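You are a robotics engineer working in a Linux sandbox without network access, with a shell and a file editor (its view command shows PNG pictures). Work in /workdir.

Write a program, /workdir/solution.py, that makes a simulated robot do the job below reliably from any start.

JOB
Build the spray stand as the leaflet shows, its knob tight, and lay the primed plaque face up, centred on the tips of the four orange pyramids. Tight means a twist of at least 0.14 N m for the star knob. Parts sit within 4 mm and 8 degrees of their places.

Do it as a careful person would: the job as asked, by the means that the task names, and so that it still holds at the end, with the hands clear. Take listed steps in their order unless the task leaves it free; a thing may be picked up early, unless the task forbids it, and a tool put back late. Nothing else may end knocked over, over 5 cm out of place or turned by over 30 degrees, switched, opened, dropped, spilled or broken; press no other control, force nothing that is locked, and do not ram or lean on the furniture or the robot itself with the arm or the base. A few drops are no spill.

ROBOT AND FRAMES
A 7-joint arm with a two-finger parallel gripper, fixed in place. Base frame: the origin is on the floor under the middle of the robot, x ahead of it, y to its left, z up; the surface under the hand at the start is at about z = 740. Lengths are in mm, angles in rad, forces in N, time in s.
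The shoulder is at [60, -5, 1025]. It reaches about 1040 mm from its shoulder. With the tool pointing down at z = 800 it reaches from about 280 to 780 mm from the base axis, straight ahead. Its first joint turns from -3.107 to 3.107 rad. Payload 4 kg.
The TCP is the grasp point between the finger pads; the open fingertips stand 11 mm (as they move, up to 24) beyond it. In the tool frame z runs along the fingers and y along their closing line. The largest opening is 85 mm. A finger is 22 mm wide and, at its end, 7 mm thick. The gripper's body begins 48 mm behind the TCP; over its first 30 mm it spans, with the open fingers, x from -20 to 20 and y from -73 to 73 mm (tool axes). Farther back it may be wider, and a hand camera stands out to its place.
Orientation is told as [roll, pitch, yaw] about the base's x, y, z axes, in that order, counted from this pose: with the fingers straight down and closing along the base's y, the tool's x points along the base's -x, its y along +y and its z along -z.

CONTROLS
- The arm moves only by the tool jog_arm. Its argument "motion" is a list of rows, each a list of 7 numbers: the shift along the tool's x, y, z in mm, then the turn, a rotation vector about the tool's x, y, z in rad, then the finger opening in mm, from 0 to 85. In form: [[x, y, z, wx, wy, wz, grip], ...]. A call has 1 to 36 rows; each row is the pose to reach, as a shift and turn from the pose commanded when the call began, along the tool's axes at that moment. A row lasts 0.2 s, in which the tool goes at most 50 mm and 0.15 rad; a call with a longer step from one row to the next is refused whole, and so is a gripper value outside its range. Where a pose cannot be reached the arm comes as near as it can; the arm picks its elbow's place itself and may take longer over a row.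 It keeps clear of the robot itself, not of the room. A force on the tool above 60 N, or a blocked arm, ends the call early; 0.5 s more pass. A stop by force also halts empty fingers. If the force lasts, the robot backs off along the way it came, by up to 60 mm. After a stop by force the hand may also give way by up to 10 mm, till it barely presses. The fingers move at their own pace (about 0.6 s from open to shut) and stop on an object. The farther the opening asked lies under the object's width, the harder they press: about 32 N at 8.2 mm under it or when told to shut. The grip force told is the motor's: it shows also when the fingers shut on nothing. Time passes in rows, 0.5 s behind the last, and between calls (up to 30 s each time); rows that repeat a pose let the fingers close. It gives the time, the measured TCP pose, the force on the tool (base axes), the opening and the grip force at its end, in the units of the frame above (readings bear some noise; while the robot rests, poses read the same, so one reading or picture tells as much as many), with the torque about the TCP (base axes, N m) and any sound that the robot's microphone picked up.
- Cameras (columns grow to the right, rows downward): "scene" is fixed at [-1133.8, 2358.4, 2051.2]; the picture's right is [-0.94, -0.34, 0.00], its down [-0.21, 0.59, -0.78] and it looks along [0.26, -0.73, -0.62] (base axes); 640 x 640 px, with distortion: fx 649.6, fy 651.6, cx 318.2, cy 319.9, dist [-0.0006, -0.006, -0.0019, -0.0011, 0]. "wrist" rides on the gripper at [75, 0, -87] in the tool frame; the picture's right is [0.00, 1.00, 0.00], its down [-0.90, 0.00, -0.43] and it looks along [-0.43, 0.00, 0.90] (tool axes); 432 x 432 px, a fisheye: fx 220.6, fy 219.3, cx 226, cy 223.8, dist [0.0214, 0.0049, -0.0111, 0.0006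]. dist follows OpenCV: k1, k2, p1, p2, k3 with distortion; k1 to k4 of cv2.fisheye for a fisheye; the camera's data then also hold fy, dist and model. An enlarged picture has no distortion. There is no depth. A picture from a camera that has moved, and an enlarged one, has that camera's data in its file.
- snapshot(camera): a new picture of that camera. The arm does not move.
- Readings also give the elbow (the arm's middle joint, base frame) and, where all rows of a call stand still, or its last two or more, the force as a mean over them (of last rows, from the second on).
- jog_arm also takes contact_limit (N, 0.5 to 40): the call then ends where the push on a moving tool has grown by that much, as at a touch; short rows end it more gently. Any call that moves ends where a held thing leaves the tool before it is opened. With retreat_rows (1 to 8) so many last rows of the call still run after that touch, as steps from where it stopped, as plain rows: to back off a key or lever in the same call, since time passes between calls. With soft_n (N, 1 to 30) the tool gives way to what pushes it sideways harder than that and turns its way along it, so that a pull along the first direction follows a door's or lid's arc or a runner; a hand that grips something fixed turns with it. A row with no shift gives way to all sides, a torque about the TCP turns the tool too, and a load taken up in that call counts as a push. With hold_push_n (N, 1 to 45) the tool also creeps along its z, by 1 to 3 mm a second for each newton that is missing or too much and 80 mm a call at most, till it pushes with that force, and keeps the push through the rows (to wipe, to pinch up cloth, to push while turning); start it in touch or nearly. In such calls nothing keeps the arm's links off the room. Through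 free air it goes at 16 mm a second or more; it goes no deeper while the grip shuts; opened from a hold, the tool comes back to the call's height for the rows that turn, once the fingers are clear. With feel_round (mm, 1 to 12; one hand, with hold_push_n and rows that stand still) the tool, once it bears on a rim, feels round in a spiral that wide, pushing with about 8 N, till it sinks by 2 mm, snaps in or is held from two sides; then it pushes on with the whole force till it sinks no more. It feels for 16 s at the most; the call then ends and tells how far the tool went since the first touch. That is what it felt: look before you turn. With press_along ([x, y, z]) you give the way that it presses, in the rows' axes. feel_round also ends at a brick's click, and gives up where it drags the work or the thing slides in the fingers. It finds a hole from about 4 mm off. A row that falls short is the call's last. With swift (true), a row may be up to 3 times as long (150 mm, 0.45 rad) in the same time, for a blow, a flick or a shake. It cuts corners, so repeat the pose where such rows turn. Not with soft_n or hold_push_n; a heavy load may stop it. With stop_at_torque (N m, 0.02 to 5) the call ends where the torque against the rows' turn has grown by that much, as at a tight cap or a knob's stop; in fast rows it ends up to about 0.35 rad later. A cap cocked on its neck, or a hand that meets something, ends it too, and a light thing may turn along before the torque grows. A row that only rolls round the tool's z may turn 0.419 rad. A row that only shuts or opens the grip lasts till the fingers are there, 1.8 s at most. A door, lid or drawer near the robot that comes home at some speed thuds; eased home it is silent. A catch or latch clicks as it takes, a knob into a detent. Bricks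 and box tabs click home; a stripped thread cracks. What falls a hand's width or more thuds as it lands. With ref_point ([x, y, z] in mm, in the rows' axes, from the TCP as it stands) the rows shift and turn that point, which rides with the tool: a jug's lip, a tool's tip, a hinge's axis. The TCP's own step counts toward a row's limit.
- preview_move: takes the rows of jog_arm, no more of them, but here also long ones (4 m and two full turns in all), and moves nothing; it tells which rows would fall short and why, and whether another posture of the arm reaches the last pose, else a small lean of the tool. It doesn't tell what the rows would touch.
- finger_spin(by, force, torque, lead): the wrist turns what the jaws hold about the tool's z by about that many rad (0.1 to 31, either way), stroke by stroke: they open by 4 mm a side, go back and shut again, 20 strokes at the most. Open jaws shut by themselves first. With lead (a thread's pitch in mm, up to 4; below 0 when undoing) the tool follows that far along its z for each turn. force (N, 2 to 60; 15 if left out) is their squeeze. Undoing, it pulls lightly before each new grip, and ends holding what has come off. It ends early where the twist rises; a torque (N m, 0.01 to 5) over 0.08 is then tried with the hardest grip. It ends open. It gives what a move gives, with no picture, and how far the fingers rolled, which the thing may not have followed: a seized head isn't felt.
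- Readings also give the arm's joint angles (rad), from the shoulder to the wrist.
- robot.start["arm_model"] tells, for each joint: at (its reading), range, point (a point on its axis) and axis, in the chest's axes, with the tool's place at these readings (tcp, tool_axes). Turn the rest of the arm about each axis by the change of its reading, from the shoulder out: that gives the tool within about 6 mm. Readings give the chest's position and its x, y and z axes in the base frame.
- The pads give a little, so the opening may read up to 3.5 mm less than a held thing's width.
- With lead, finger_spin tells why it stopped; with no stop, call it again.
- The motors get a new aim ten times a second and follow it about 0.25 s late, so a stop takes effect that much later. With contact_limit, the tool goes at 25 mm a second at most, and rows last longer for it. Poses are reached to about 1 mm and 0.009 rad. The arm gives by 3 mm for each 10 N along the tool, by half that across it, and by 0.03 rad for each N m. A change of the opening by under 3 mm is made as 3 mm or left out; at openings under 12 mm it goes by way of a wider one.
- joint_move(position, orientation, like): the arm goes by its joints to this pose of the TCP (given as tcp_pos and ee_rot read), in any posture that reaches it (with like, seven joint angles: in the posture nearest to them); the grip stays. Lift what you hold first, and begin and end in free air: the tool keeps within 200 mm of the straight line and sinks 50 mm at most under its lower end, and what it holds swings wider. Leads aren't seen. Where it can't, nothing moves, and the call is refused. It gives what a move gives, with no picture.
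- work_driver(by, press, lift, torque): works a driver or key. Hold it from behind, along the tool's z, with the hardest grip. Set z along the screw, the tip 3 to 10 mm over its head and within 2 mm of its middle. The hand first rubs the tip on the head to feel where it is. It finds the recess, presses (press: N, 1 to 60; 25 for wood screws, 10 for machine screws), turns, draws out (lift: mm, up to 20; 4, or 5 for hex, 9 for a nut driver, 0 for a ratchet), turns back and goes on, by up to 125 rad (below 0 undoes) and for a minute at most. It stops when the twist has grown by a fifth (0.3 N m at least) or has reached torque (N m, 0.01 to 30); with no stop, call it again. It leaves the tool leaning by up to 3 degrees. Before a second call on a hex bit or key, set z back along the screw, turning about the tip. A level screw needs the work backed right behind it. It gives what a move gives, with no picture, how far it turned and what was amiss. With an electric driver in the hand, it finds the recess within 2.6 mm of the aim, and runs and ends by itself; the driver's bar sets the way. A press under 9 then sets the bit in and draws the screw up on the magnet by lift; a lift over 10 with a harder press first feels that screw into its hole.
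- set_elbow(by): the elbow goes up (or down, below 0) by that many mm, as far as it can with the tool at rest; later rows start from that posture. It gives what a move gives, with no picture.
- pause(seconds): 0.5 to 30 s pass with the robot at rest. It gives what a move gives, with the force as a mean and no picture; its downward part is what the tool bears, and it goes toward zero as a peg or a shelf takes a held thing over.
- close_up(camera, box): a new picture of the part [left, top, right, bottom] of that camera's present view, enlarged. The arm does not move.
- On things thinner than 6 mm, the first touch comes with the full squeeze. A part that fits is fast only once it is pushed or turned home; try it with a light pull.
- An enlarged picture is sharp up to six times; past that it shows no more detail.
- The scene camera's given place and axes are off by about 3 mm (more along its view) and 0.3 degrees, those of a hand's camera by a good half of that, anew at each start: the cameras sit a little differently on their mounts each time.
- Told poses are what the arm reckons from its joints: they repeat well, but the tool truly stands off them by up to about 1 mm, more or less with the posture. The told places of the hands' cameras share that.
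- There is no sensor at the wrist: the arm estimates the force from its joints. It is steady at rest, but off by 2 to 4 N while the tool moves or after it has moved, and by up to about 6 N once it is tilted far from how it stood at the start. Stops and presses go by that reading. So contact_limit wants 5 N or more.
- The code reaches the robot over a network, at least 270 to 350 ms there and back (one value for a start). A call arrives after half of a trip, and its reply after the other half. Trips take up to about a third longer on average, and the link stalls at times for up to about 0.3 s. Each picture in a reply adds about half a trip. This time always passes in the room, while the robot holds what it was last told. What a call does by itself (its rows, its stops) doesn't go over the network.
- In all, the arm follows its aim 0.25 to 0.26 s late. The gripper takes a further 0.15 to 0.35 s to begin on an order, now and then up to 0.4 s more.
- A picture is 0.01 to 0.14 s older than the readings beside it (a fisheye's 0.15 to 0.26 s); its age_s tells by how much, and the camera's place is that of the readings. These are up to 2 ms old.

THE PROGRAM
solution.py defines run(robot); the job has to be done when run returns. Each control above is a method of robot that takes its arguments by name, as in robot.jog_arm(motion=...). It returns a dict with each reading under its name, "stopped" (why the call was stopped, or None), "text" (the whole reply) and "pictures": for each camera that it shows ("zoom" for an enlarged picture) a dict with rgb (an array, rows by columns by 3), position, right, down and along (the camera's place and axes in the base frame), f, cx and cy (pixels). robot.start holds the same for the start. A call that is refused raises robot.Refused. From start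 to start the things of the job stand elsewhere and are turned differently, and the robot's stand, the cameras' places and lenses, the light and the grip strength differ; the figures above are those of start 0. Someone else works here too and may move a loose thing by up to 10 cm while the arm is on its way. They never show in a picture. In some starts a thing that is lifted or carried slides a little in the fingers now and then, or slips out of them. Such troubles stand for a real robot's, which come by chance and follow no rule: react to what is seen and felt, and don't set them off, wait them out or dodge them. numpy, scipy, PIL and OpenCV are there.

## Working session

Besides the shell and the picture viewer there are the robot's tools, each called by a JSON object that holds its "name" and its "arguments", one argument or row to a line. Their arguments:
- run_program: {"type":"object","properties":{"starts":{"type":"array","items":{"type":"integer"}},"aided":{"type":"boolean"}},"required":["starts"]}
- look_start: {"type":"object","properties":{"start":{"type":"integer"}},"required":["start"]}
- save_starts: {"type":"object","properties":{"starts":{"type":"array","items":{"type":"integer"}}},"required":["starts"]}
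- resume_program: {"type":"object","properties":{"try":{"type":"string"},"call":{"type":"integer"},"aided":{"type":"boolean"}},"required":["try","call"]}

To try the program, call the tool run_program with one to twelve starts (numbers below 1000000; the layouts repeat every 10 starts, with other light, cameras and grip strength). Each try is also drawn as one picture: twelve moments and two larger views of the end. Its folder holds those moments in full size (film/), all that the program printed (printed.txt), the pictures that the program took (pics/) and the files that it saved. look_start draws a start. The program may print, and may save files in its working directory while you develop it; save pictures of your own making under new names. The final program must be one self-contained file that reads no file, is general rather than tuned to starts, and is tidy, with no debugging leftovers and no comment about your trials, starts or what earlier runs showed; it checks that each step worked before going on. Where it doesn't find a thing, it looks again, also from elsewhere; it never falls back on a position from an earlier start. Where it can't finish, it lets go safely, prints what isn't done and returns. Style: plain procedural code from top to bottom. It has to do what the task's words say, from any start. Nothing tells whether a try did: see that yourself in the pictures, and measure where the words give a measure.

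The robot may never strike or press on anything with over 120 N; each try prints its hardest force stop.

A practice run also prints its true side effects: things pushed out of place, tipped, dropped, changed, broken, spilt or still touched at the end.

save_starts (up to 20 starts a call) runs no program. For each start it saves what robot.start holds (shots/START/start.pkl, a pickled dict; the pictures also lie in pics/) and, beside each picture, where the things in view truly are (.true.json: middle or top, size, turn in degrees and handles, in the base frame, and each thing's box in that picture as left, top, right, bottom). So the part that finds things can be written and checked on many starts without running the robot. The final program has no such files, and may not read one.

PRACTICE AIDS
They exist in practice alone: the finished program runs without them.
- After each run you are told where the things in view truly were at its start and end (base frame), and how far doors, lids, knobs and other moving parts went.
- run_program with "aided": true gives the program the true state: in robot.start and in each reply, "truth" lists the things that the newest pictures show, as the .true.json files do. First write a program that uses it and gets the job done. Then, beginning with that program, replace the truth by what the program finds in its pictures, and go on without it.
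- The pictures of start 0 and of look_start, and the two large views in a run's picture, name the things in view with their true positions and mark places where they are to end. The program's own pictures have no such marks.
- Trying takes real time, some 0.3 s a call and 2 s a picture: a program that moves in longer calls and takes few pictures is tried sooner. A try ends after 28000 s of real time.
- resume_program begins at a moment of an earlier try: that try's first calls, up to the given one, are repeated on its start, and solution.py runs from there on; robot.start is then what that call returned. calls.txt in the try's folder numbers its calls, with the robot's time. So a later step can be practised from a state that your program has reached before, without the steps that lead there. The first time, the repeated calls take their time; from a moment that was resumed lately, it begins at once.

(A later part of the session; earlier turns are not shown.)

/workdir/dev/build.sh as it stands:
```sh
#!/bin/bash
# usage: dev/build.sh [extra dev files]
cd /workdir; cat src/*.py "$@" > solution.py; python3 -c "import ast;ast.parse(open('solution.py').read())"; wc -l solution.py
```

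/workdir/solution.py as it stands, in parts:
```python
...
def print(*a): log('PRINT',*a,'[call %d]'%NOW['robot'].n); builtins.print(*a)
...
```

{"name": "run_program", "arguments": {
  "starts": [200,201,202,203,204,205,206,207,208,209,214,218]
}}

```text
start 200: the program ran to its end; ended at 829 s after 345 calls; force stops 0; side effects: none; picture: runs/062_start200/film.png
truly, at the start (base frame, mm): square column middle [512.0, -385.0, 780.0], turned 33.0 degrees; blue cross arm middle [627.0, 205.0, 765.0], turned 0.0 degrees; white cross arm middle [627.0, 320.0, 771.0], turned 0.0 degrees; orange pyramid middle [552.0, 108.0, 778.0], turned 120.0 degrees; orange pyramid middle [448.0, -72.0, 767.0], turned 117.0 degrees; orange pyramid middle [766.0, -223.0, 778.0], turned -58.0 degrees; orange pyramid middle [690.0, 74.0, 778.0], turned 121.0 degrees; primed plaque middle [672.0, -360.0, 784.0], turned -90.0 degrees; star knob middle [431.0, -427.0, 749.0], turned 26.0 degrees; stand foot middle [627.0, -50.0, 807.0], turned -90.0 degrees; spray kit board middle [627.0, -50.0, 757.0], turned -90.0 degrees
truly, at the end (base frame, mm): square column middle [627.0, -49.0, 790.0], turned 45.0 degrees; blue cross arm middle [628.0, -50.0, 825.0], turned -45.0 degrees; white cross arm middle [628.0, -50.0, 831.0], turned 45.0 degrees; orange pyramid middle [566.0, 7.0, 853.0], turned 150.0 degrees; orange pyramid middle [575.0, -112.0, 853.0], turned -90.0 degrees; orange pyramid middle [687.0, -112.0, 853.0], turned -90.0 degrees; orange pyramid middle [687.0, 12.0, 853.0], turned 29.0 degrees; primed plaque middle [629.0, -50.0, 886.0], turned -90.0 degrees; star knob middle [627.0, -50.0, 856.0], turned -90.0 degrees; stand foot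 middle [627.0, -50.0, 807.0], turned -90.0 degrees; spray kit board middle [627.0, -50.0, 757.0], turned -90.0 degrees
truly, parts that move: brown carton back bottom flap turns from 90 (shut) to 0 (open) degrees: 0 at the start, 0 to 0 on the way, 0 at the end; brown carton front bottom flap turns from 90 (shut) to 0 (open) degrees: 0 at the start, 0 to 0 on the way, 0 at the end; brown carton left bottom flap turns from 90 (shut) to 0 (open) degrees: 0 at the start, 0 to 0 on the way, 0 at the end
Setback: the column is not where it was.
Setback: the pyramid slipped in the fingers.
Done: the stand is built, its knob is tight and the plaque lies on the pyramids.

start 201: the program ran to its end; ended at 783 s after 332 calls; force stops 0; side effects: none; picture: runs/062_start201/film.png
truly, at the start (base frame, mm): square column middle [416.0, -354.0, 765.0], turned -171.0 degrees; blue cross arm middle [627.0, 205.0, 765.0], turned 0.0 degrees; white cross arm middle [627.0, 320.0, 771.0], turned 0.0 degrees; orange pyramid middle [552.0, 108.0, 778.0], turned 120.0 degrees; orange pyramid middle [512.0, -47.0, 778.0], turned -174.0 degrees; orange pyramid middle [709.0, -222.0, 778.0], turned 15.0 degrees; orange pyramid middle [747.0, -64.0, 778.0], turned -157.0 degrees; primed plaque middle [672.0, -360.0, 784.0], turned -90.0 degrees; star knob middle [436.0, -277.0, 749.0], turned 95.0 degrees
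truly, at the end (base frame, mm): blue cross arm middle [627.0, -51.0, 825.0], turned -45.0 degrees; white cross arm middle [627.0, -51.0, 831.0], turned 45.0 degrees; orange pyramid middle [677.0, 6.0, 853.0], turned 150.0 degrees; orange pyramid middle [573.0, 1.0, 853.0], turned -90.0 degrees; orange pyramid middle [687.0, -103.0, 853.0], turned 30.0 degrees; orange pyramid middle [574.0, -103.0, 853.0], turned 30.0 degrees; primed plaque middle [627.0, -50.0, 886.0], turned -90.0 degrees; star knob middle [627.0, -50.0, 856.0], turned 34.0 degrees; stand foot middle [627.0, -50.0, 807.0], turned -90.0 degrees; spray kit board middle [627.0, -50.0, 757.0], turned -90.0 degrees
Done: the stand is built, its knob is tight and the plaque lies on the pyramids.

start 202: the program ran to its end; ended at 832 s after 344 calls; force stops 0; side effects: none; picture: runs/062_start202/film.png
truly, at the start (base frame, mm): square column middle [472.0, -624.0, 757.0], turned 9.0 degrees; blue cross arm middle [627.0, 105.0, 765.0], turned 0.0 degrees; white cross arm middle [627.0, 220.0, 771.0], turned 0.0 degrees; orange pyramid middle [552.0, 8.0, 778.0], turned 120.0 degrees; orange pyramid middle [408.0, -301.0, 763.0], turned 175.0 degrees; orange pyramid middle [773.0, -232.0, 776.0], turned 127.0 degrees; orange pyramid middle [757.0, -42.0, 778.0], turned -161.0 degrees; primed plaque middle [672.0, -460.0, 784.0], turned -90.0 degrees; star knob middle [424.0, -417.0, 749.0], turned -27.0 degrees; stand foot middle [627.0, -150.0, 807.0], turned -90.0 degrees; spray kit board middle [627.0, -150.0, 757.0], turned -90.0 degrees
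truly, at the end (base frame, mm): square column middle [627.0, -151.0, 790.0], turned -45.0 degrees; blue cross arm middle [627.0, -151.0, 825.0], turned -44.0 degrees; white cross arm middle [627.0, -151.0, 831.0], turned 45.0 degrees; orange pyramid middle [565.0, -93.0, 853.0], turned 150.0 degrees; orange pyramid middle [678.0, -207.0, 853.0], turned 150.0 degrees; orange pyramid middle [565.0, -207.0, 853.0], turned 150.0 degrees; orange pyramid middle [678.0, -94.0, 853.0], turned 150.0 degrees; primed plaque middle [628.0, -151.0, 886.0], turned -90.0 degrees; star knob middle [627.0, -150.0, 856.0], turned -49.0 degrees; stand foot middle [627.0, -150.0, 807.0], turned -90.0 degrees; spray kit board middle [627.0, -150.0, 757.0], turned -90.0 degrees
Setback: the pyramid is not where it was.
Done: the stand is built, its knob is tight and the plaque lies on the pyramids.

start 203: the program ran to its end; ended at 789 s after 333 calls; force stops 0; side effects: none; picture: runs/062_start203/film.png
truly, at the start (base frame, mm): square column middle [490.0, -262.0, 780.0], turned -36.0 degrees; blue cross arm middle [627.0, 205.0, 765.0], turned 0.0 degrees; white cross arm middle [627.0, 320.0, 771.0], turned 0.0 degrees; orange pyramid middle [552.0, 108.0, 778.0], turned 120.0 degrees; orange pyramid middle [497.0, 16.0, 778.0], turned -2.0 degrees; orange pyramid middle [659.0, -198.0, 778.0], turned -103.0 degrees; orange pyramid middle [697.0, 83.0, 778.0], turned -39.0 degrees; primed plaque middle [672.0, -360.0, 784.0], turned -90.0 degrees; star knob middle [452.0, -334.0, 752.0], turned 70.0 degrees; stand foot middle [627.0, -50.0, 807.0], turned -90.0 degrees; spray kit board middle [627.0, -50.0, 757.0], turned -90.0 degrees
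truly, at the end (base frame, mm): blue cross arm middle [628.0, -50.0, 825.0], turned -45.0 degrees; white cross arm middle [627.0, -50.0, 831.0], turned 45.0 degrees; orange pyramid middle [565.0, 8.0, 853.0], turned 149.0 degrees; orange pyramid middle [575.0, -101.0, 853.0], turned 30.0 degrees; orange pyramid middle [687.0, -111.0, 853.0], turned -91.0 degrees; orange pyramid middle [687.0, 2.0, 853.0], turned -90.0 degrees; primed plaque middle [628.0, -50.0, 886.0], turned -90.0 degrees; star knob middle [627.0, -50.0, 856.0], turned 91.0 degrees; stand foot middle [627.0, -50.0, 807.0], turned -90.0 degrees; spray kit board middle [627.0, -50.0, 757.0], turned -90.0 degrees
Done: the stand is built, its knob is tight and the plaque lies on the pyramids.

start 204: the program ran to its end; ended at 965 s after 412 calls; force stops 0; side effects: none; picture: runs/062_start204/film.png
truly, at the start (base frame, mm): square column middle [505.0, -440.0, 780.0], turned -54.0 degrees; blue cross arm middle [627.0, 55.0, 765.0], turned 0.0 degrees; white cross arm middle [627.0, 170.0, 771.0], turned 0.0 degrees; orange pyramid middle [552.0, -42.0, 778.0], turned 120.0 degrees; orange pyramid middle [457.0, -223.0, 774.0], turned 66.0 degrees; orange pyramid middle [663.0, -330.0, 778.0], turned -108.0 degrees; orange pyramid middle [734.0, -54.0, 778.0], turned -121.0 degrees; primed plaque middle [672.0, -510.0, 784.0], turned -90.0 degrees; star knob middle [457.0, -521.0, 757.0], turned 109.0 degrees; stand foot middle [627.0, -200.0, 807.0], turned -90.0 degrees; spray kit board middle [627.0, -200.0, 757.0], turned -90.0 degrees
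truly, at the end (base frame, mm): square column middle [627.0, -199.0, 790.0], turned 45.0 degrees; blue cross arm middle [627.0, -200.0, 825.0], turned -45.0 degrees; white cross arm middle [628.0, -199.0, 831.0], turned 45.0 degrees; orange pyramid middle [564.0, -142.0, 853.0], turned 150.0 degrees; orange pyramid middle [686.0, -261.0, 853.0], turned -90.0 degrees; orange pyramid middle [565.0, -255.0, 853.0], turned 150.0 degrees; orange pyramid middle [678.0, -144.0, 854.0], turned 152.0 degrees; primed plaque middle [626.0, -200.0, 886.0], turned -90.0 degrees; star knob middle [627.0, -200.0, 856.0], turned 90.0 degrees; stand foot middle [627.0, -200.0, 807.0], turned -90.0 degrees; spray kit board middle [627.0, -200.0, 757.0], turned -90.0 degrees
Setback: the white arm slipped in the fingers.
Setback: the white arm slipped in the fingers.
Done: the stand is built, its knob is tight and the plaque lies on the pyramids.

start 205: the program ran to its end; ended at 839 s after 353 calls; force stops 0; side effects: none; picture: runs/062_start205/film.png
truly, at the start (base frame, mm): square column middle [424.0, -335.0, 757.0], turned 110.0 degrees; blue cross arm middle [627.0, 255.0, 765.0], turned 0.0 degrees; white cross arm middle [627.0, 370.0, 771.0], turned 0.0 degrees; orange pyramid middle [552.0, 158.0, 778.0], turned 120.0 degrees; orange pyramid middle [504.0, 25.0, 778.0], turned -104.0 degrees; orange pyramid middle [752.0, -157.0, 778.0], turned 21.0 degrees; orange pyramid middle [762.0, -27.0, 778.0], turned -91.0 degrees; primed plaque middle [672.0, -310.0, 784.0], turned -90.0 degrees; star knob middle [522.0, -435.0, 753.0], turned -10.0 degrees; stand foot middle [627.0, 0.0, 807.0], turned -90.0 degrees; spray kit board middle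 [627.0, 0.0, 757.0], turned -90.0 degrees
truly, at the end (base frame, mm): blue cross arm middle [628.0, 1.0, 825.0], turned -45.0 degrees; white cross arm middle [627.0, 1.0, 831.0], turned 45.0 degrees; orange pyramid middle [574.0, -50.0, 853.0], turned 31.0 degrees; orange pyramid middle [575.0, 64.0, 853.0], turned 30.0 degrees; orange pyramid middle [687.0, -51.0, 853.0], turned 30.0 degrees; orange pyramid middle [687.0, 52.0, 853.0], turned -90.0 degrees; primed plaque middle [628.0, 1.0, 886.0], turned -90.0 degrees; star knob middle [627.0, 0.0, 856.0], turned -28.0 degrees; stand foot middle [627.0, 0.0, 807.0], turned -90.0 degrees; spray kit board middle [627.0, 0.0, 757.0], turned -90.0 degrees
Setback: the knob slipped in the fingers.
Setback: the pyramid slipped in the fingers.
Done: the stand is built, its knob is tight and the plaque lies on the pyramids.

start 206: the program ran to its end; ended at 1017 s after 421 calls; force stops 0; side effects: none; picture: runs/062_start206/film.png
truly, at the start (base frame, mm): square column middle [438.0, -304.0, 765.0], turned -166.0 degrees; blue cross arm middle [627.0, 205.0, 765.0], turned 0.0 degrees; white cross arm middle [627.0, 320.0, 771.0], turned 0.0 degrees; orange pyramid middle [552.0, 108.0, 778.0], turned 120.0 degrees; orange pyramid middle [410.0, -105.0, 763.0], turned 141.0 degrees; orange pyramid middle [771.0, -84.0, 778.0], turned -81.0 degrees; orange pyramid middle [689.0, 70.0, 778.0], turned -75.0 degrees; primed plaque middle [672.0, -360.0, 784.0], turned -90.0 degrees; star knob middle [453.0, -436.0, 753.0], turned 88.0 degrees; brown carton left bottom flap middle [417.0, 240.0, 609.0], turned to 0.0 degrees (shut 90.0, open 0.0); stand foot middle [627.0, -50.0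, 807.0], turned -90.0 degrees; brown carton front bottom flap middle [413.0, 205.0, 602.0], turned to 0.0 degrees (shut 90.0, open 0.0); spray kit board middle [627.0, -50.0, 757.0], turned -90.0 degrees; brown carton back bottom flap middle [413.0, 35.0, 612.0], turned to 0.0 degrees (shut 90.0, open 0.0); brown carton right bottom flap middle [417.0, 0.0, 605.0], turned to -0.0 degrees (shut 90.0, open 0.0)
truly, at the end (base frame, mm): square column middle [627.0, -49.0, 790.0], turned 135.0 degrees; blue cross arm middle [627.0, -50.0, 825.0], turned -45.0 degrees; white cross arm middle [627.0, -51.0, 831.0], turned 45.0 degrees; orange pyramid middle [678.0, 6.0, 853.0], turned 150.0 degrees; orange pyramid middle [574.0, -102.0, 853.0], turned 30.0 degrees; orange pyramid middle [687.0, -112.0, 853.0], turned -91.0 degrees; orange pyramid middle [574.0, 2.0, 853.0], turned -90.0 degrees; primed plaque middle [628.0, -50.0, 886.0], turned -90.0 degrees; star knob middle [627.0, -50.0, 856.0], turned -149.0 degrees; stand foot middle [627.0, -50.0, 807.0], turned -90.0 degrees; spray kit board middle [627.0, -50.0, 757.0], turned -90.0 degrees
truly, parts that move: brown carton left bottom flap turns from 90 (shut) to 0 (open) degrees: 0 at the start, 0 to 0 on the way, 0 at the end; brown carton front bottom flap turns from 90 (shut) to 0 (open) degrees: 0 at the start, 0 to 0 on the way, 0 at the end; brown carton back bottom flap turns from 90 (shut) to 0 (open) degrees: 0 at the start, 0 to 0 on the way, 0 at the end; brown carton right bottom flap turns from 90 (shut) to 0 (open) degrees: -0 at the start, -0 to -0 on the way, -0 at the end
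Setback: the blue arm slipped in the fingers.
Setback: the white arm slipped in the fingers.
Setback: the pyramid slipped in the fingers.
Setback: the pyramid slipped in the fingers.
Done: the stand is built, its knob is tight and the plaque lies on the pyramids.

start 207: the program ran to its end; ended at 917 s after 376 calls; force stops 0; side effects: none; picture: runs/062_start207/film.png
truly, at the start (base frame, mm): square column middle [410.0, -478.0, 757.0], turned -119.0 degrees; blue cross arm middle [627.0, 105.0, 765.0], turned 0.0 degrees; white cross arm middle [627.0, 220.0, 771.0], turned 0.0 degrees; orange pyramid middle [552.0, 8.0, 778.0], turned 120.0 degrees; orange pyramid middle [509.0, -108.0, 778.0], turned 15.0 degrees; orange pyramid middle [743.0, -277.0, 778.0], turned -167.0 degrees; orange pyramid middle [596.0, -269.0, 778.0], turned -148.0 degrees; primed plaque middle [672.0, -460.0, 784.0], turned -90.0 degrees; star knob middle [449.0, -373.0, 749.0], turned -50.0 degrees; stand foot middle [627.0, -150.0, 807.0], turned -90.0 degrees; spray kit board middle [627.0, -150.0, 757.0], turned -90.0 degrees
truly, at the end (base frame, mm): blue cross arm middle [627.0, -150.0, 825.0], turned -45.0 degrees; white cross arm middle [627.0, -151.0, 831.0], turned 45.0 degrees; orange pyramid middle [678.0, -95.0, 853.0], turned 150.0 degrees; orange pyramid middle [573.0, -203.0, 853.0], turned 31.0 degrees; orange pyramid middle [677.0, -207.0, 853.0], turned 150.0 degrees; orange pyramid middle [565.0, -94.0, 853.0], turned 150.0 degrees; primed plaque middle [628.0, -151.0, 886.0], turned -90.0 degrees; star knob middle [627.0, -150.0, 856.0], turned -89.0 degrees; stand foot middle [627.0, -150.0, 807.0], turned -90.0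 degrees; spray kit board middle [627.0, -150.0, 757.0], turned -90.0 degrees
Setback: the pyramid is not where it was.
Done: the stand is built, its knob is tight and the plaque lies on the pyramids.

start 208: the program ran to its end; ended at 920 s after 400 calls; force stops 0; side effects: none; picture: runs/062_start208/film.png
truly, at the start (base frame, mm): square column middle [27.0, -643.0, 765.0], turned -111.0 degrees; blue cross arm middle [553.0, -405.0, 765.0], turned -45.0 degrees; white cross arm middle [634.0, -323.0, 771.0], turned -45.0 degrees; orange pyramid middle [431.0, -420.0, 778.0], turned 75.0 degrees; orange pyramid middle [161.0, -596.0, 778.0], turned 89.0 degrees; orange pyramid middle [435.0, -695.0, 778.0], turned -136.0 degrees; orange pyramid middle [507.0, -497.0, 778.0], turned 146.0 degrees; primed plaque middle [185.0, -836.0, 784.0], turned -135.0 degrees; star knob middle [17.0, -724.0, 764.0], turned -159.0 degrees
truly, at the end (base frame, mm): square column middle [372.0, -586.0, 790.0], turned -90.0 degrees; blue cross arm middle [372.0, -586.0, 825.0], turned -90.0 degrees; white cross arm middle [372.0, -586.0, 831.0], turned 0.0 degrees; orange pyramid middle [368.0, -502.0, 853.0], turned 105.0 degrees; orange pyramid middle [367.0, -661.0, 853.0], turned 105.0 degrees; orange pyramid middle [291.0, -592.0, 853.0], turned -134.0 degrees; orange pyramid middle [448.0, -582.0, 853.0], turned 105.0 degrees; primed plaque middle [372.0, -586.0, 886.0], turned -135.0 degrees; star knob middle [373.0, -585.0, 856.0], turned -93.0 degrees; stand foot middle [373.0, -585.0, 807.0], turned -135.0 degrees; spray kit board middle [373.0, -585.0, 757.0], turned -135.0 degrees
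Setback: the plaque slipped in the fingers.
Setback: the plaque slipped in the fingers.
Done: the stand is built, its knob is tight and the plaque lies on the pyramids.

start 209: the program ran to its end; ended at 905 s after 373 calls; force stops 0; side effects: none; picture: runs/062_start209/film.png
truly, at the start (base frame, mm): square column middle [152.0, -520.0, 765.0], turned -80.0 degrees; blue cross arm middle [624.0, -334.0, 765.0], turned -45.0 degrees; white cross arm middle [705.0, -253.0, 771.0], turned -45.0 degrees; orange pyramid middle [502.0, -349.0, 778.0], turned 75.0 degrees; orange pyramid middle [341.0, -353.0, 767.0], turned 77.0 degrees; orange pyramid middle [458.0, -673.0, 778.0], turned -135.0 degrees; orange pyramid middle [572.0, -459.0, 778.0], turned 24.0 degrees; primed plaque middle [256.0, -765.0, 784.0], turned -135.0 degrees; star knob middle [149.0, -715.0, 764.0], turned -7.0 degrees; packing board middle [206.0, -581.0, 607.0], turned -135.0 degrees; stand foot middle [443.0, -514.0, 807.0], turned -135.0 degrees
truly, at the end (base frame, mm): square column middle [443.0, -514.0, 790.0], turned -180.0 degrees; blue cross arm middle [443.0, -515.0, 825.0], turned -90.0 degrees; white cross arm middle [443.0, -515.0, 831.0], turned 0.0 degrees; orange pyramid middle [519.0, -510.0, 853.0], turned 105.0 degrees; orange pyramid middle [369.0, -514.0, 853.0], turned -15.0 degrees; orange pyramid middle [442.0, -601.0, 853.0], turned -135.0 degrees; orange pyramid middle [441.0, -441.0, 853.0], turned -135.0 degrees; primed plaque middle [444.0, -515.0, 886.0], turned -135.0 degrees; star knob middle [443.0, -514.0, 856.0], turned 151.0 degrees; stand foot middle [443.0, -514.0, 807.0], turned -135.0 degrees; spray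 kit board middle [443.0, -514.0, 757.0], turned -135.0 degrees
truly, parts that move: brown carton right bottom flap turns from 90 (shut) to 0 (open) degrees: -0 at the start, -0 to -0 on the way, -0 at the end; brown carton back bottom flap turns from 90 (shut) to 0 (open) degrees: 0 at the start, 0 to 0 on the way, 0 at the end; brown carton front bottom flap turns from 90 (shut) to 0 (open) degrees: 0 at the start, 0 to 0 on the way, 0 at the end; brown carton left bottom flap turns from 90 (shut) to 0 (open) degrees: 0 at the start, 0 to 0 on the way, 0 at the end
Setback: the column slipped in the fingers.
Setback: the pyramid is not where it was.
Done: the stand is built, its knob is tight and the plaque lies on the pyramids.

start 214: the program ran to its end; ended at 1021 s after 430 calls; force stops 0; side effects: none; picture: runs/062_start214/film.png
truly, at the start (base frame, mm): square column middle [505.0, -440.0, 780.0], turned -54.0 degrees; blue cross arm middle [627.0, 55.0, 765.0], turned 0.0 degrees; white cross arm middle [627.0, 170.0, 771.0], turned 0.0 degrees; orange pyramid middle [552.0, -42.0, 778.0], turned 120.0 degrees; orange pyramid middle [457.0, -223.0, 774.0], turned 66.0 degrees; orange pyramid middle [663.0, -330.0, 778.0], turned -108.0 degrees; orange pyramid middle [734.0, -54.0, 778.0], turned -121.0 degrees; primed plaque middle [672.0, -510.0, 784.0], turned -90.0 degrees; star knob middle [457.0, -521.0, 757.0], turned 109.0 degrees; stand foot middle [627.0, -200.0, 807.0], turned -90.0 degrees; spray kit board middle [627.0, -200.0, 757.0], turned -90.0 degrees
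truly, at the end (base frame, mm): blue cross arm middle [628.0, -200.0, 825.0], turned -45.0 degrees; white cross arm middle [628.0, -200.0, 831.0], turned 45.0 degrees; orange pyramid middle [678.0, -143.0, 853.0], turned 150.0 degrees; orange pyramid middle [575.0, -149.0, 853.0], turned -90.0 degrees; orange pyramid middle [688.0, -261.0, 853.0], turned -89.0 degrees; orange pyramid middle [575.0, -262.0, 853.0], turned -90.0 degrees; primed plaque middle [627.0, -201.0, 886.0], turned -90.0 degrees; star knob middle [627.0, -200.0, 856.0], turned 32.0 degrees; stand foot middle [627.0, -200.0, 807.0], turned -90.0 degrees; spray kit board middle [627.0, -200.0, 757.0], turned -90.0 degrees
Setback: the white arm slipped in the fingers.
Setback: the white arm slipped in the fingers.
Setback: the pyramid is not where it was.
Done: the stand is built, its knob is tight and the plaque lies on the pyramids.

start 218: the program ran to its end; ended at 881 s after 370 calls; force stops 0; side effects: none; picture: runs/062_start218/film.png
truly, at the start (base frame, mm): square column middle [27.0, -643.0, 765.0], turned -111.0 degrees; blue cross arm middle [553.0, -405.0, 765.0], turned -45.0 degrees; white cross arm middle [634.0, -323.0, 771.0], turned -45.0 degrees; orange pyramid middle [431.0, -420.0, 778.0], turned 75.0 degrees; orange pyramid middle [161.0, -596.0, 778.0], turned 89.0 degrees; orange pyramid middle [435.0, -695.0, 778.0], turned -136.0 degrees; orange pyramid middle [507.0, -497.0, 778.0], turned 146.0 degrees; primed plaque middle [185.0, -836.0, 784.0], turned -135.0 degrees; star knob middle [17.0, -724.0, 764.0], turned -159.0 degrees; stand foot middle [373.0, -585.0, 807.0], turned -135.0 degrees; spray kit board middle [373.0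, -585.0, 757.0], turned -135.0 degrees
truly, at the end (base frame, mm): blue cross arm middle [372.0, -585.0, 825.0], turned -90.0 degrees; white cross arm middle [373.0, -585.0, 831.0], turned 0.0 degrees; orange pyramid middle [368.0, -501.0, 853.0], turned 106.0 degrees; orange pyramid middle [369.0, -661.0, 853.0], turned 105.0 degrees; orange pyramid middle [291.0, -590.0, 853.0], turned -135.0 degrees; orange pyramid middle [448.0, -581.0, 853.0], turned 105.0 degrees; primed plaque middle [372.0, -585.0, 886.0], turned -135.0 degrees; star knob middle [373.0, -585.0, 856.0], turned -73.0 degrees; stand foot middle [373.0, -585.0, 807.0], turned -135.0 degrees; spray kit board middle [373.0, -585.0, 757.0], turned -135.0 degrees
Setback: the column slipped in the fingers.
Setback: the knob slipped in the fingers.
Done: the stand is built, its knob is tight and the plaque lies on the pyramids.
```

```bash
cd /workdir/runs/062_start204; sed -n '/STEP set_pyramids/,$p' log.txt | grep "locate\|hold\|near_stand\|END pyr\|stopped" | cut -c1-165; grep -n "SLIP\|PRINT" ../062_start208/log.txt | cut -c1-120
```

```text
  792 v047_hold_pyramid share 0.77 [685.2 -254.7 856.4 | yaw 30.2 tilt 0.4] d [-0.2 -0.3 -0. ] rot [-0.3  0.5 -0.1] n 1 gap 30.7
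  792 v048_near_stand share 0.83 [627.6 -199.7 755.6 | yaw -90.1 tilt 0.0] d [-0.7 -0.4 -0. ] rot [ 0.   0.  -0.2] n 1 
  807 v049_locate_pyramid share 0.90 [683.5 -255.2 830.3 | yaw 30.3 tilt 0.0] d [-0.6  0.4 -0.1] rot [0.1 0.1 0.1] n 2 1s
  833 v051_hold_pyramid share 0.72 [685.6 -139.9 855.9 | yaw -90.3 tilt 2.6] d [ 0.   0.7 -0.5] rot [ 2.2 -1.7 -0.5] n 1 gap 30.7
  833 v052_near_stand share 0.85 [627.7 -199.8 755.6 | yaw -89.6 tilt 0.0] d [-0.6 -0.5 -0. ] rot [-0.  -0.   0.3] n 1 
  848 v053_locate_pyramid share 0.82 [684.5 -142.9 830.5 | yaw -88.1 tilt 0.0] d [0.7 0.1 0.1] rot [ 0.1 -0.   1.7] n 2 1s
  870 v055_hold_pyramid share 0.76 [571.9 -255.0 855.5 | yaw 30.9 tilt 0.6] d [-0.3  0.5 -0.7] rot [-0.3 -0.7  1. ] n 1 gap 30.7
  870 v056_near_stand share 0.81 [627.3 -199.6 755.6 | yaw -89.6 tilt 0.0] d [-1.  -0.3  0. ] rot [-0.   0.   0.3] n 1 
  883 v057_locate_pyramid share 0.77 [571.5 -255.0 830.6 | yaw 30.1 tilt 0.0] d [-0.4  0.9  0.1] rot [ 0.  -0.2  0.1] n 2 1s
  903 v059_hold_pyramid share 0.74 [571.5 -142.3 855.1 | yaw -90.1 tilt 0.4] d [-0.1  0.  -0.8] rot [ 0.5 -0.3 -0.2] n 1 gap 29.7
  903 v060_near_stand share 0.82 [627.6 -199.3 755.6 | yaw -89.9 tilt 0.0] d [-0.8  0.   0. ] rot [ 0.  -0.   0.1] n 1 
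  917 v061_locate_pyramid share 0.89 [571.7 -141.4 830.0 | yaw -90.3 tilt 0.0] d [-0.4  1.  -0.5] rot [-0.2 -0.1 -0.6] n 2 1s
  940 v063_hold_plaque share 0.83 [626.7 -199.9 902.7 | yaw -90.1 tilt 1.2] d [-0.9 -0.1 -0.8] rot [ 0.2  1.1 -0.1] n 2 gap 32.7
  956 v064_locate_plaque share 0.86 [626.9 -199.0 877.3 | yaw -89.9 tilt 0.0] d [-0.4  1.  -2.1] rot [ 0.2 -0.2  0.1] n 6 4s
  964 END pyramid [684.5 -142.9 830.5 | yaw -88.1 tilt 0.0]
  964 END pyramid [571.5 -255.0 830.6 | yaw 30.1 tilt 0.0]
  964 END pyramid [571.7 -141.4 830.0 | yaw -90.3 tilt 0.0]
  964 END pyramid [683.5 -255.2 830.3 | yaw 30.3 tilt 0.0]
204:  755 SLIP at [235.3, -807.0, 824.8] gap 0.0 stopped in row 1: the held thing left the tool; the commanded pose is n
205:  756 PRINT Setback: the plaque slipped in the fingers. [call 313]
219:  799 SLIP at [282.8, -760.9, 831.7] gap 0.0 stopped in row 6: the held thing left the tool; the commanded pose is n
220:  801 PRINT Setback: the plaque slipped in the fingers. [call 340]
242:  920 PRINT Done: the stand is built, its knob is tight and the plaque lies on the pyramids. [call 400]
```

```bash
cd /workdir; dev/build.sh; awk 'length>120' solution.py | wc -l; grep -n "pickle\|open(\|import os\|truth\|dev" solution.py; grep -n "^import\|^from" solution.py; grep -c "print(" solution.py; md5sum solution.py; cp solution.py /tmp/final_candidate.py
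```

```text
1790 solution.py
0
8:import cv2
9:import numpy as np
10:from scipy.optimize import linear_sum_assignment
11:from scipy.spatial import ConvexHull
12:from scipy.spatial.transform import Rotation
5
cbd140a94bb9639fd35e6bdcf86b39c6  solution.py
```

{"name": "run_program", "arguments": {
  "starts": [300,301,302,303,304,305,306,307,308,309,315,319]
}}

```text
start 300: the program ran to its end; ended at 783 s after 313 calls; force stops 0; side effects: none; picture: runs/063_start300/film.png
truly, at the start (base frame, mm): square column middle [512.0, -385.0, 780.0], turned 33.0 degrees; blue cross arm middle [627.0, 205.0, 765.0], turned 0.0 degrees; white cross arm middle [627.0, 320.0, 771.0], turned 0.0 degrees; orange pyramid middle [552.0, 108.0, 778.0], turned 120.0 degrees; orange pyramid middle [448.0, -72.0, 767.0], turned 117.0 degrees; orange pyramid middle [766.0, -223.0, 778.0], turned -58.0 degrees; orange pyramid middle [690.0, 74.0, 778.0], turned 121.0 degrees; primed plaque middle [672.0, -360.0, 784.0], turned -90.0 degrees; star knob middle [431.0, -427.0, 749.0], turned 26.0 degrees; stand foot middle [627.0, -50.0, 807.0], turned -90.0 degrees; spray kit board middle [627.0, -50.0, 757.0], turned -90.0 degrees; spray stand leaflet middle [926.0, -59.0, 873.0], turned -91.0 degrees
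truly, at the end (base frame, mm): blue cross arm middle [627.0, -51.0, 825.0], turned -45.0 degrees; white cross arm middle [628.0, -50.0, 831.0], turned 45.0 degrees; orange pyramid middle [678.0, 6.0, 853.0], turned 149.0 degrees; orange pyramid middle [574.0, -102.0, 853.0], turned 30.0 degrees; orange pyramid middle [687.0, -113.0, 853.0], turned -91.0 degrees; orange pyramid middle [574.0, 1.0, 853.0], turned -90.0 degrees; primed plaque middle [628.0, -51.0, 886.0], turned -90.0 degrees; star knob middle [627.0, -50.0, 856.0], turned 72.0 degrees; stand foot middle [627.0, -50.0, 807.0], turned -90.0 degrees; spray kit board middle [627.0, -50.0, 757.0], turned -90.0 degrees
Done: the stand is built, its knob is tight and the plaque lies on the pyramids.

start 301: the program ran to its end; ended at 1065 s after 463 calls; force stops 0; side effects: none; picture: runs/063_start301/film.png
truly, at the start (base frame, mm): square column middle [416.0, -354.0, 765.0], turned -171.0 degrees; blue cross arm middle [627.0, 205.0, 765.0], turned 0.0 degrees; white cross arm middle [627.0, 320.0, 771.0], turned 0.0 degrees; orange pyramid middle [552.0, 108.0, 778.0], turned 120.0 degrees; orange pyramid middle [512.0, -47.0, 778.0], turned -174.0 degrees; orange pyramid middle [709.0, -222.0, 778.0], turned 15.0 degrees; orange pyramid middle [747.0, -63.0, 778.0], turned -157.0 degrees; primed plaque middle [672.0, -360.0, 784.0], turned -90.0 degrees; star knob middle [436.0, -277.0, 749.0], turned 95.0 degrees; stand foot middle [627.0, -50.0, 807.0], turned -90.0 degrees; packing board middle [507.0, -265.0, 607.0], turned -90.0 degrees; spray kit board middle [627.0, -50.0, 757.0], turned -90.0 degrees
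truly, at the end (base frame, mm): square column middle [627.0, -50.0, 790.0], turned -135.0 degrees; blue cross arm middle [627.0, -51.0, 825.0], turned -45.0 degrees; white cross arm middle [628.0, -50.0, 831.0], turned 45.0 degrees; orange pyramid middle [678.0, 7.0, 853.0], turned 150.0 degrees; orange pyramid middle [574.0, 1.0, 853.0], turned -90.0 degrees; orange pyramid middle [687.0, -102.0, 853.0], turned 30.0 degrees; orange pyramid middle [575.0, -101.0, 853.0], turned 30.0 degrees; primed plaque middle [628.0, -50.0, 886.0], turned -90.0 degrees; star knob middle [627.0, -50.0, 856.0], turned 90.0 degrees; stand foot middle [627.0, -50.0, 807.0], turned -90.0 degrees; spray kit board middle [627.0, -50.0, 757.0], turned -90.0 degrees
truly, parts that move: brown carton right bottom flap turns from 90 (shut) to 0 (open) degrees: -0 at the start, -0 to -0 on the way, -0 at the end; brown carton back bottom flap turns from 90 (shut) to 0 (open) degrees: 0 at the start, 0 to 0 on the way, 0 at the end; brown carton front bottom flap turns from 90 (shut) to 0 (open) degrees: 0 at the start, 0 to 0 on the way, 0 at the end; brown carton left bottom flap turns from 90 (shut) to 0 (open) degrees: 0 at the start, 0 to 0 on the way, 0 at the end
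Setback: the fingers missed the column.
Setback: the blue arm slipped in the fingers.
Setback: the blue arm slipped in the fingers.
Setback: the knob slipped in the fingers.
Done: the stand is built, its knob is tight and the plaque lies on the pyramids.

start 302: the program ran to its end; ended at 868 s after 354 calls; force stops 0; side effects: none; picture: runs/063_start302/film.png
truly, at the start (base frame, mm): square column middle [472.0, -624.0, 757.0], turned 9.0 degrees; blue cross arm middle [627.0, 105.0, 765.0], turned 0.0 degrees; white cross arm middle [627.0, 220.0, 771.0], turned 0.0 degrees; orange pyramid middle [552.0, 8.0, 778.0], turned 120.0 degrees; orange pyramid middle [408.0, -301.0, 763.0], turned 175.0 degrees; orange pyramid middle [773.0, -233.0, 776.0], turned 127.0 degrees; orange pyramid middle [757.0, -42.0, 778.0], turned -161.0 degrees; primed plaque middle [672.0, -460.0, 784.0], turned -90.0 degrees; star knob middle [424.0, -417.0, 749.0], turned -27.0 degrees; stand foot middle [627.0, -150.0, 807.0], turned -90.0 degrees; spray kit board middle [627.0, -150.0, 757.0], turned -90.0 degrees
truly, at the end (base frame, mm): blue cross arm middle [627.0, -150.0, 825.0], turned -45.0 degrees; white cross arm middle [627.0, -151.0, 831.0], turned 45.0 degrees; orange pyramid middle [565.0, -94.0, 853.0], turned 150.0 degrees; orange pyramid middle [676.0, -208.0, 853.0], turned 150.0 degrees; orange pyramid middle [573.0, -212.0, 853.0], turned -90.0 degrees; orange pyramid middle [677.0, -95.0, 853.0], turned 150.0 degrees; primed plaque middle [628.0, -151.0, 886.0], turned -90.0 degrees; star knob middle [627.0, -150.0, 856.0], turned -89.0 degrees; stand foot middle [627.0, -150.0, 807.0], turned -90.0 degrees; spray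 kit board middle [627.0, -150.0, 757.0], turned -90.0 degrees
Setback: the white arm is not where it was.
Done: the stand is built, its knob is tight and the plaque lies on the pyramids.

start 303: the program ran to its end; ended at 791 s after 316 calls; force stops 0; side effects: none; picture: runs/063_start303/film.png
truly, at the start (base frame, mm): square column middle [490.0, -262.0, 780.0], turned -36.0 degrees; blue cross arm middle [627.0, 205.0, 765.0], turned 0.0 degrees; white cross arm middle [627.0, 320.0, 771.0], turned 0.0 degrees; orange pyramid middle [552.0, 108.0, 778.0], turned 120.0 degrees; orange pyramid middle [497.0, 16.0, 778.0], turned -2.0 degrees; orange pyramid middle [659.0, -198.0, 778.0], turned -103.0 degrees; orange pyramid middle [697.0, 83.0, 778.0], turned -39.0 degrees; primed plaque middle [672.0, -360.0, 784.0], turned -90.0 degrees; star knob middle [452.0, -334.0, 752.0], turned 70.0 degrees; stand foot middle [627.0, -50.0, 807.0], turned -90.0 degrees; spray kit board middle [627.0, -50.0, 757.0], turned -90.0 degrees
truly, at the end (base frame, mm): square column middle [626.0, -49.0, 790.0], turned -45.0 degrees; blue cross arm middle [627.0, -50.0, 825.0], turned -45.0 degrees; white cross arm middle [627.0, -50.0, 831.0], turned 45.0 degrees; orange pyramid middle [573.0, -101.0, 853.0], turned 30.0 degrees; orange pyramid middle [575.0, 12.0, 853.0], turned 29.0 degrees; orange pyramid middle [687.0, -112.0, 853.0], turned -90.0 degrees; orange pyramid middle [686.0, 1.0, 853.0], turned -91.0 degrees; primed plaque middle [628.0, -50.0, 886.0], turned -90.0 degrees; star knob middle [627.0, -50.0, 856.0], turned 152.0 degrees; stand foot middle [627.0, -50.0, 807.0], turned -90.0 degrees; spray kit board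 middle [627.0, -50.0, 757.0], turned -90.0 degrees
Done: the stand is built, its knob is tight and the plaque lies on the pyramids.

start 304: the program ran to its end; ended at 788 s after 298 calls; force stops 0; side effects: none; picture: runs/063_start304/film.png
truly, at the start (base frame, mm): square column middle [505.0, -440.0, 780.0], turned -54.0 degrees; blue cross arm middle [627.0, 55.0, 765.0], turned 0.0 degrees; white cross arm middle [627.0, 170.0, 771.0], turned 0.0 degrees; orange pyramid middle [552.0, -42.0, 778.0], turned 120.0 degrees; orange pyramid middle [457.0, -223.0, 774.0], turned 66.0 degrees; orange pyramid middle [663.0, -330.0, 778.0], turned -108.0 degrees; orange pyramid middle [734.0, -54.0, 778.0], turned -121.0 degrees; primed plaque middle [672.0, -510.0, 784.0], turned -90.0 degrees; star knob middle [457.0, -521.0, 757.0], turned 109.0 degrees; stand foot middle [627.0, -200.0, 807.0], turned -90.0 degrees; spray kit board middle [627.0, -200.0, 757.0], turned -90.0 degrees
truly, at the end (base frame, mm): square column middle [627.0, -200.0, 790.0], turned -135.0 degrees; blue cross arm middle [627.0, -201.0, 825.0], turned -45.0 degrees; white cross arm middle [627.0, -200.0, 831.0], turned 45.0 degrees; orange pyramid middle [564.0, -144.0, 853.0], turned 150.0 degrees; orange pyramid middle [575.0, -262.0, 853.0], turned -90.0 degrees; orange pyramid middle [687.0, -262.0, 854.0], turned -90.0 degrees; orange pyramid middle [678.0, -144.0, 853.0], turned 151.0 degrees; primed plaque middle [626.0, -201.0, 886.0], turned -90.0 degrees; star knob middle [627.0, -200.0, 856.0], turned 35.0 degrees; stand foot middle [627.0, -200.0, 807.0], turned -90.0 degrees; spray kit board middle [627.0, -200.0, 757.0], turned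 -90.0 degrees
truly, parts that move: brown carton front bottom flap turns from 90 (shut) to 0 (open) degrees: 0 at the start, 0 to 0 on the way, 0 at the end
Done: the stand is built, its knob is tight and the plaque lies on the pyramids.

start 305: the program ran to its end; ended at 875 s after 362 calls; force stops 0; side effects: none; picture: runs/063_start305/film.png
truly, at the start (base frame, mm): square column middle [424.0, -335.0, 757.0], turned 110.0 degrees; blue cross arm middle [627.0, 255.0, 765.0], turned 0.0 degrees; white cross arm middle [627.0, 370.0, 771.0], turned 0.0 degrees; orange pyramid middle [552.0, 158.0, 778.0], turned 120.0 degrees; orange pyramid middle [504.0, 25.0, 778.0], turned -104.0 degrees; orange pyramid middle [752.0, -157.0, 778.0], turned 21.0 degrees; orange pyramid middle [762.0, -27.0, 778.0], turned -90.0 degrees; primed plaque middle [672.0, -310.0, 784.0], turned -90.0 degrees; star knob middle [523.0, -435.0, 753.0], turned -9.0 degrees
truly, at the end (base frame, mm): square column middle [628.0, 1.0, 790.0], turned -45.0 degrees; blue cross arm middle [627.0, 0.0, 825.0], turned -45.0 degrees; white cross arm middle [627.0, 0.0, 831.0], turned 45.0 degrees; orange pyramid middle [678.0, 56.0, 853.0], turned 150.0 degrees; orange pyramid middle [573.0, 50.0, 853.0], turned -90.0 degrees; orange pyramid middle [686.0, -52.0, 853.0], turned 30.0 degrees; orange pyramid middle [574.0, -53.0, 853.0], turned 30.0 degrees; primed plaque middle [628.0, -2.0, 886.0], turned -90.0 degrees; star knob middle [627.0, 0.0, 856.0], turned 93.0 degrees; stand foot middle [627.0, 0.0, 807.0], turned -90.0 degrees; spray kit board middle [627.0, 0.0, 757.0], turned -90.0 degrees
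truly, parts that move: brown carton right bottom flap turns from 90 (shut) to 0 (open) degrees: -0 at the start, -0 to -0 on the way, -0 at the end; brown carton back bottom flap turns from 90 (shut) to 0 (open) degrees: 0 at the start, 0 to 0 on the way, 0 at the end; brown carton front bottom flap turns from 90 (shut) to 0 (open) degrees: 0 at the start, 0 to 0 on the way, 0 at the end; brown carton left bottom flap turns from 90 (shut) to 0 (open) degrees: 0 at the start, 0 to 0 on the way, 0 at the end
Setback: the knob slipped in the fingers.
Done: the stand is built, its knob is tight and the plaque lies on the pyramids.

start 306: the program ran to its end; ended at 894 s after 351 calls; force stops 0; side effects: none; picture: runs/063_start306/film.png
truly, at the start (base frame, mm): square column middle [438.0, -304.0, 765.0], turned -166.0 degrees; blue cross arm middle [627.0, 205.0, 765.0], turned 0.0 degrees; white cross arm middle [627.0, 320.0, 771.0], turned 0.0 degrees; orange pyramid middle [552.0, 108.0, 778.0], turned 120.0 degrees; orange pyramid middle [410.0, -105.0, 763.0], turned 141.0 degrees; orange pyramid middle [771.0, -84.0, 778.0], turned -81.0 degrees; orange pyramid middle [689.0, 70.0, 778.0], turned -75.0 degrees; primed plaque middle [672.0, -360.0, 784.0], turned -90.0 degrees; star knob middle [453.0, -436.0, 753.0], turned 88.0 degrees; stand foot middle [627.0, -50.0, 807.0], turned -90.0 degrees; spray kit board middle [627.0, -50.0, 757.0], turned -90.0 degrees
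truly, at the end (base frame, mm): square column middle [627.0, -49.0, 790.0], turned 135.0 degrees; blue cross arm middle [627.0, -51.0, 825.0], turned -45.0 degrees; white cross arm middle [627.0, -50.0, 831.0], turned 45.0 degrees; orange pyramid middle [677.0, 6.0, 853.0], turned 150.0 degrees; orange pyramid middle [573.0, -113.0, 853.0], turned -90.0 degrees; orange pyramid middle [686.0, -112.0, 853.0], turned -90.0 degrees; orange pyramid middle [573.0, 0.0, 853.0], turned -90.0 degrees; primed plaque middle [627.0, -51.0, 886.0], turned -90.0 degrees; star knob middle [627.0, -50.0, 856.0], turned -149.0 degrees; stand foot middle [627.0, -50.0, 807.0], turned -90.0 degrees; spray kit board middle [627.0, -50.0, 757.0], turned -90.0 degrees
truly, parts that move: brown carton right bottom flap turns from 90 (shut) to 0 (open) degrees: -0 at the start, -0 to -0 on the way, -0 at the end; brown carton back bottom flap turns from 90 (shut) to 0 (open) degrees: 0 at the start, 0 to 0 on the way, 0 at the end; brown carton front bottom flap turns from 90 (shut) to 0 (open) degrees: 0 at the start, 0 to 0 on the way, 0 at the end; brown carton left bottom flap turns from 90 (shut) to 0 (open) degrees: 0 at the start, 0 to 0 on the way, 0 at the end
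Setback: the white arm is not where it was.
Done: the stand is built, its knob is tight and the plaque lies on the pyramids.

start 307: the program ran to its end; ended at 865 s after 353 calls; force stops 0; side effects: none; picture: runs/063_start307/film.png
truly, at the start (base frame, mm): square column middle [410.0, -478.0, 757.0], turned -119.0 degrees; blue cross arm middle [627.0, 105.0, 765.0], turned 0.0 degrees; white cross arm middle [627.0, 220.0, 771.0], turned 0.0 degrees; orange pyramid middle [552.0, 8.0, 778.0], turned 120.0 degrees; orange pyramid middle [509.0, -108.0, 778.0], turned 15.0 degrees; orange pyramid middle [743.0, -277.0, 778.0], turned -167.0 degrees; orange pyramid middle [596.0, -269.0, 778.0], turned -148.0 degrees; primed plaque middle [672.0, -460.0, 784.0], turned -90.0 degrees; star knob middle [449.0, -373.0, 749.0], turned -50.0 degrees; stand foot middle [627.0, -150.0, 807.0], turned -90.0 degrees; spray kit board middle [627.0, -150.0, 757.0], turned -90.0 degrees
truly, at the end (base frame, mm): square column middle [628.0, -150.0, 790.0], turned 135.0 degrees; blue cross arm middle [628.0, -150.0, 825.0], turned -45.0 degrees; white cross arm middle [628.0, -150.0, 831.0], turned 45.0 degrees; orange pyramid middle [679.0, -93.0, 853.0], turned 150.0 degrees; orange pyramid middle [575.0, -88.0, 853.0], turned 30.0 degrees; orange pyramid middle [678.0, -208.0, 853.0], turned 150.0 degrees; orange pyramid middle [566.0, -206.0, 853.0], turned 151.0 degrees; primed plaque middle [629.0, -151.0, 886.0], turned -90.0 degrees; star knob middle [627.0, -150.0, 856.0], turned 13.0 degrees; stand foot middle [627.0, -150.0, 807.0], turned -90.0 degrees; spray kit board middle [627.0, -150.0, 757.0], turned -90.0 degrees
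Done: the stand is built, its knob is tight and the plaque lies on the pyramids.

start 308: the program ran to its end; ended at 888 s after 368 calls; force stops 0; side effects: none; picture: runs/063_start308/film.png
truly, at the start (base frame, mm): square column middle [27.0, -643.0, 765.0], turned -111.0 degrees; blue cross arm middle [553.0, -405.0, 765.0], turned -45.0 degrees; white cross arm middle [634.0, -323.0, 771.0], turned -45.0 degrees; orange pyramid middle [431.0, -420.0, 778.0], turned 75.0 degrees; orange pyramid middle [161.0, -596.0, 778.0], turned 89.0 degrees; orange pyramid middle [435.0, -695.0, 778.0], turned -136.0 degrees; orange pyramid middle [507.0, -497.0, 778.0], turned 146.0 degrees; primed plaque middle [185.0, -836.0, 784.0], turned -135.0 degrees; star knob middle [17.0, -724.0, 764.0], turned -159.0 degrees; stand foot middle [373.0, -585.0, 807.0], turned -135.0 degrees; spray kit board middle [373.0, -585.0, 757.0], turned -135.0 degrees
truly, at the end (base frame, mm): square column middle [373.0, -586.0, 790.0], turned -90.0 degrees; blue cross arm middle [372.0, -585.0, 825.0], turned -90.0 degrees; white cross arm middle [373.0, -585.0, 831.0], turned 0.0 degrees; orange pyramid middle [378.0, -503.0, 853.0], turned -15.0 degrees; orange pyramid middle [368.0, -661.0, 853.0], turned 105.0 degrees; orange pyramid middle [291.0, -591.0, 853.0], turned -135.0 degrees; orange pyramid middle [449.0, -581.0, 853.0], turned 105.0 degrees; primed plaque middle [372.0, -587.0, 886.0], turned -135.0 degrees; star knob middle [373.0, -585.0, 856.0], turned -12.0 degrees; stand foot middle [373.0, -585.0, 807.0], turned -135.0 degrees; spray kit board middle [373.0, -585.0, 757.0], turned -135.0 degrees
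Done: the stand is built, its knob is tight and the plaque lies on the pyramids.

start 309: the program ran to its end; ended at 897 s after 374 calls; force stops 0; side effects: none; picture: runs/063_start309/film.png
truly, at the start (base frame, mm): square column middle [152.0, -520.0, 765.0], turned -80.0 degrees; blue cross arm middle [624.0, -334.0, 765.0], turned -45.0 degrees; white cross arm middle [705.0, -253.0, 771.0], turned -45.0 degrees; orange pyramid middle [502.0, -349.0, 778.0], turned 75.0 degrees; orange pyramid middle [341.0, -353.0, 767.0], turned 77.0 degrees; orange pyramid middle [458.0, -673.0, 778.0], turned -135.0 degrees; orange pyramid middle [572.0, -459.0, 778.0], turned 24.0 degrees; primed plaque middle [256.0, -765.0, 784.0], turned -135.0 degrees; star knob middle [149.0, -715.0, 764.0], turned -7.0 degrees; stand foot middle [443.0, -514.0, 807.0], turned -135.0 degrees; spray kit board middle [443.0, -514.0, 757.0], turned -135.0 degrees
truly, at the end (base frame, mm): blue cross arm middle [444.0, -515.0, 825.0], turned -90.0 degrees; white cross arm middle [444.0, -515.0, 831.0], turned 0.0 degrees; orange pyramid middle [519.0, -511.0, 853.0], turned 106.0 degrees; orange pyramid middle [449.0, -594.0, 853.0], turned -15.0 degrees; orange pyramid middle [363.0, -521.0, 853.0], turned -135.0 degrees; orange pyramid middle [449.0, -434.0, 853.0], turned -14.0 degrees; primed plaque middle [444.0, -516.0, 886.0], turned -135.0 degrees; star knob middle [443.0, -514.0, 856.0], turned -13.0 degrees; stand foot middle [443.0, -514.0, 807.0], turned -135.0 degrees; spray kit board middle [443.0, -514.0, 757.0], turned -135.0 degrees
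Setback: the column slipped in the fingers.
Done: the stand is built, its knob is tight and the plaque lies on the pyramids.

start 315: the program ran to its end; ended at 872 s after 354 calls; force stops 0; side effects: none; picture: runs/063_start315/film.png
truly, at the start (base frame, mm): square column middle [424.0, -335.0, 757.0], turned 110.0 degrees; blue cross arm middle [627.0, 255.0, 765.0], turned 0.0 degrees; white cross arm middle [627.0, 370.0, 771.0], turned 0.0 degrees; orange pyramid middle [552.0, 158.0, 778.0], turned 120.0 degrees; orange pyramid middle [504.0, 25.0, 778.0], turned -104.0 degrees; orange pyramid middle [752.0, -157.0, 778.0], turned 21.0 degrees; orange pyramid middle [762.0, -27.0, 778.0], turned -90.0 degrees; primed plaque middle [672.0, -310.0, 784.0], turned -90.0 degrees; star knob middle [523.0, -435.0, 753.0], turned -9.0 degrees; stand foot middle [627.0, 0.0, 807.0], turned -90.0 degrees; spray kit board middle [627.0, 0.0, 757.0], turned -90.0 degrees
truly, at the end (base frame, mm): square column middle [628.0, 0.0, 790.0], turned -135.0 degrees; blue cross arm middle [628.0, 0.0, 825.0], turned -45.0 degrees; white cross arm middle [627.0, 0.0, 831.0], turned 45.0 degrees; orange pyramid middle [678.0, 56.0, 854.0], turned 149.0 degrees; orange pyramid middle [575.0, 51.0, 853.0], turned -91.0 degrees; orange pyramid middle [688.0, -52.0, 853.0], turned 30.0 degrees; orange pyramid middle [574.0, -63.0, 853.0], turned -90.0 degrees; primed plaque middle [628.0, 0.0, 886.0], turned -90.0 degrees; star knob middle [627.0, 0.0, 856.0], turned -12.0 degrees; stand foot middle [627.0, 0.0, 807.0], turned -90.0 degrees; spray kit board middle [627.0, 0.0, 757.0], turned -90.0 degrees
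truly, parts that move: brown carton right bottom flap turns from 90 (shut) to 0 (open) degrees: -0 at the start, -0 to -0 on the way, -0 at the end; brown carton back bottom flap turns from 90 (shut) to 0 (open) degrees: 0 at the start, 0 to 0 on the way, 0 at the end; brown carton front bottom flap turns from 90 (shut) to 0 (open) degrees: 0 at the start, 0 to 0 on the way, 0 at the end; brown carton left bottom flap turns from 90 (shut) to 0 (open) degrees: 0 at the start, 0 to 0 on the way, 0 at the end
Done: the stand is built, its knob is tight and the plaque lies on the pyramids.

start 319: the program ran to its end; ended at 1026 s after 419 calls; force stops 0; side effects: none; picture: runs/063_start319/film.png
truly, at the start (base frame, mm): square column middle [152.0, -520.0, 765.0], turned -80.0 degrees; blue cross arm middle [624.0, -334.0, 765.0], turned -45.0 degrees; white cross arm middle [705.0, -253.0, 771.0], turned -45.0 degrees; orange pyramid middle [502.0, -349.0, 778.0], turned 75.0 degrees; orange pyramid middle [341.0, -353.0, 767.0], turned 77.0 degrees; orange pyramid middle [458.0, -673.0, 778.0], turned -135.0 degrees; orange pyramid middle [572.0, -459.0, 778.0], turned 24.0 degrees; primed plaque middle [256.0, -765.0, 784.0], turned -135.0 degrees; star knob middle [149.0, -715.0, 764.0], turned -7.0 degrees; stand foot middle [443.0, -514.0, 807.0], turned -135.0 degrees; spray kit board middle [443.0, -514.0, 757.0], turned -135.0 degrees
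truly, at the end (base frame, mm): blue cross arm middle [444.0, -514.0, 825.0], turned -90.0 degrees; white cross arm middle [444.0, -514.0, 831.0], turned 0.0 degrees; orange pyramid middle [520.0, -509.0, 853.0], turned 106.0 degrees; orange pyramid middle [444.0, -599.0, 853.0], turned -135.0 degrees; orange pyramid middle [363.0, -520.0, 853.0], turned -135.0 degrees; orange pyramid middle [449.0, -431.0, 853.0], turned -15.0 degrees; primed plaque middle [444.0, -514.0, 886.0], turned -135.0 degrees; star knob middle [443.0, -514.0, 856.0], turned -11.0 degrees; stand foot middle [443.0, -514.0, 807.0], turned -135.0 degrees; spray kit board middle [443.0, -514.0, 757.0], turned -135.0 degrees
Setback: the blue arm slipped in the fingers.
Setback: the pyramid slipped in the fingers.
Done: the stand is built, its knob is tight and the plaque lies on the pyramids.
```

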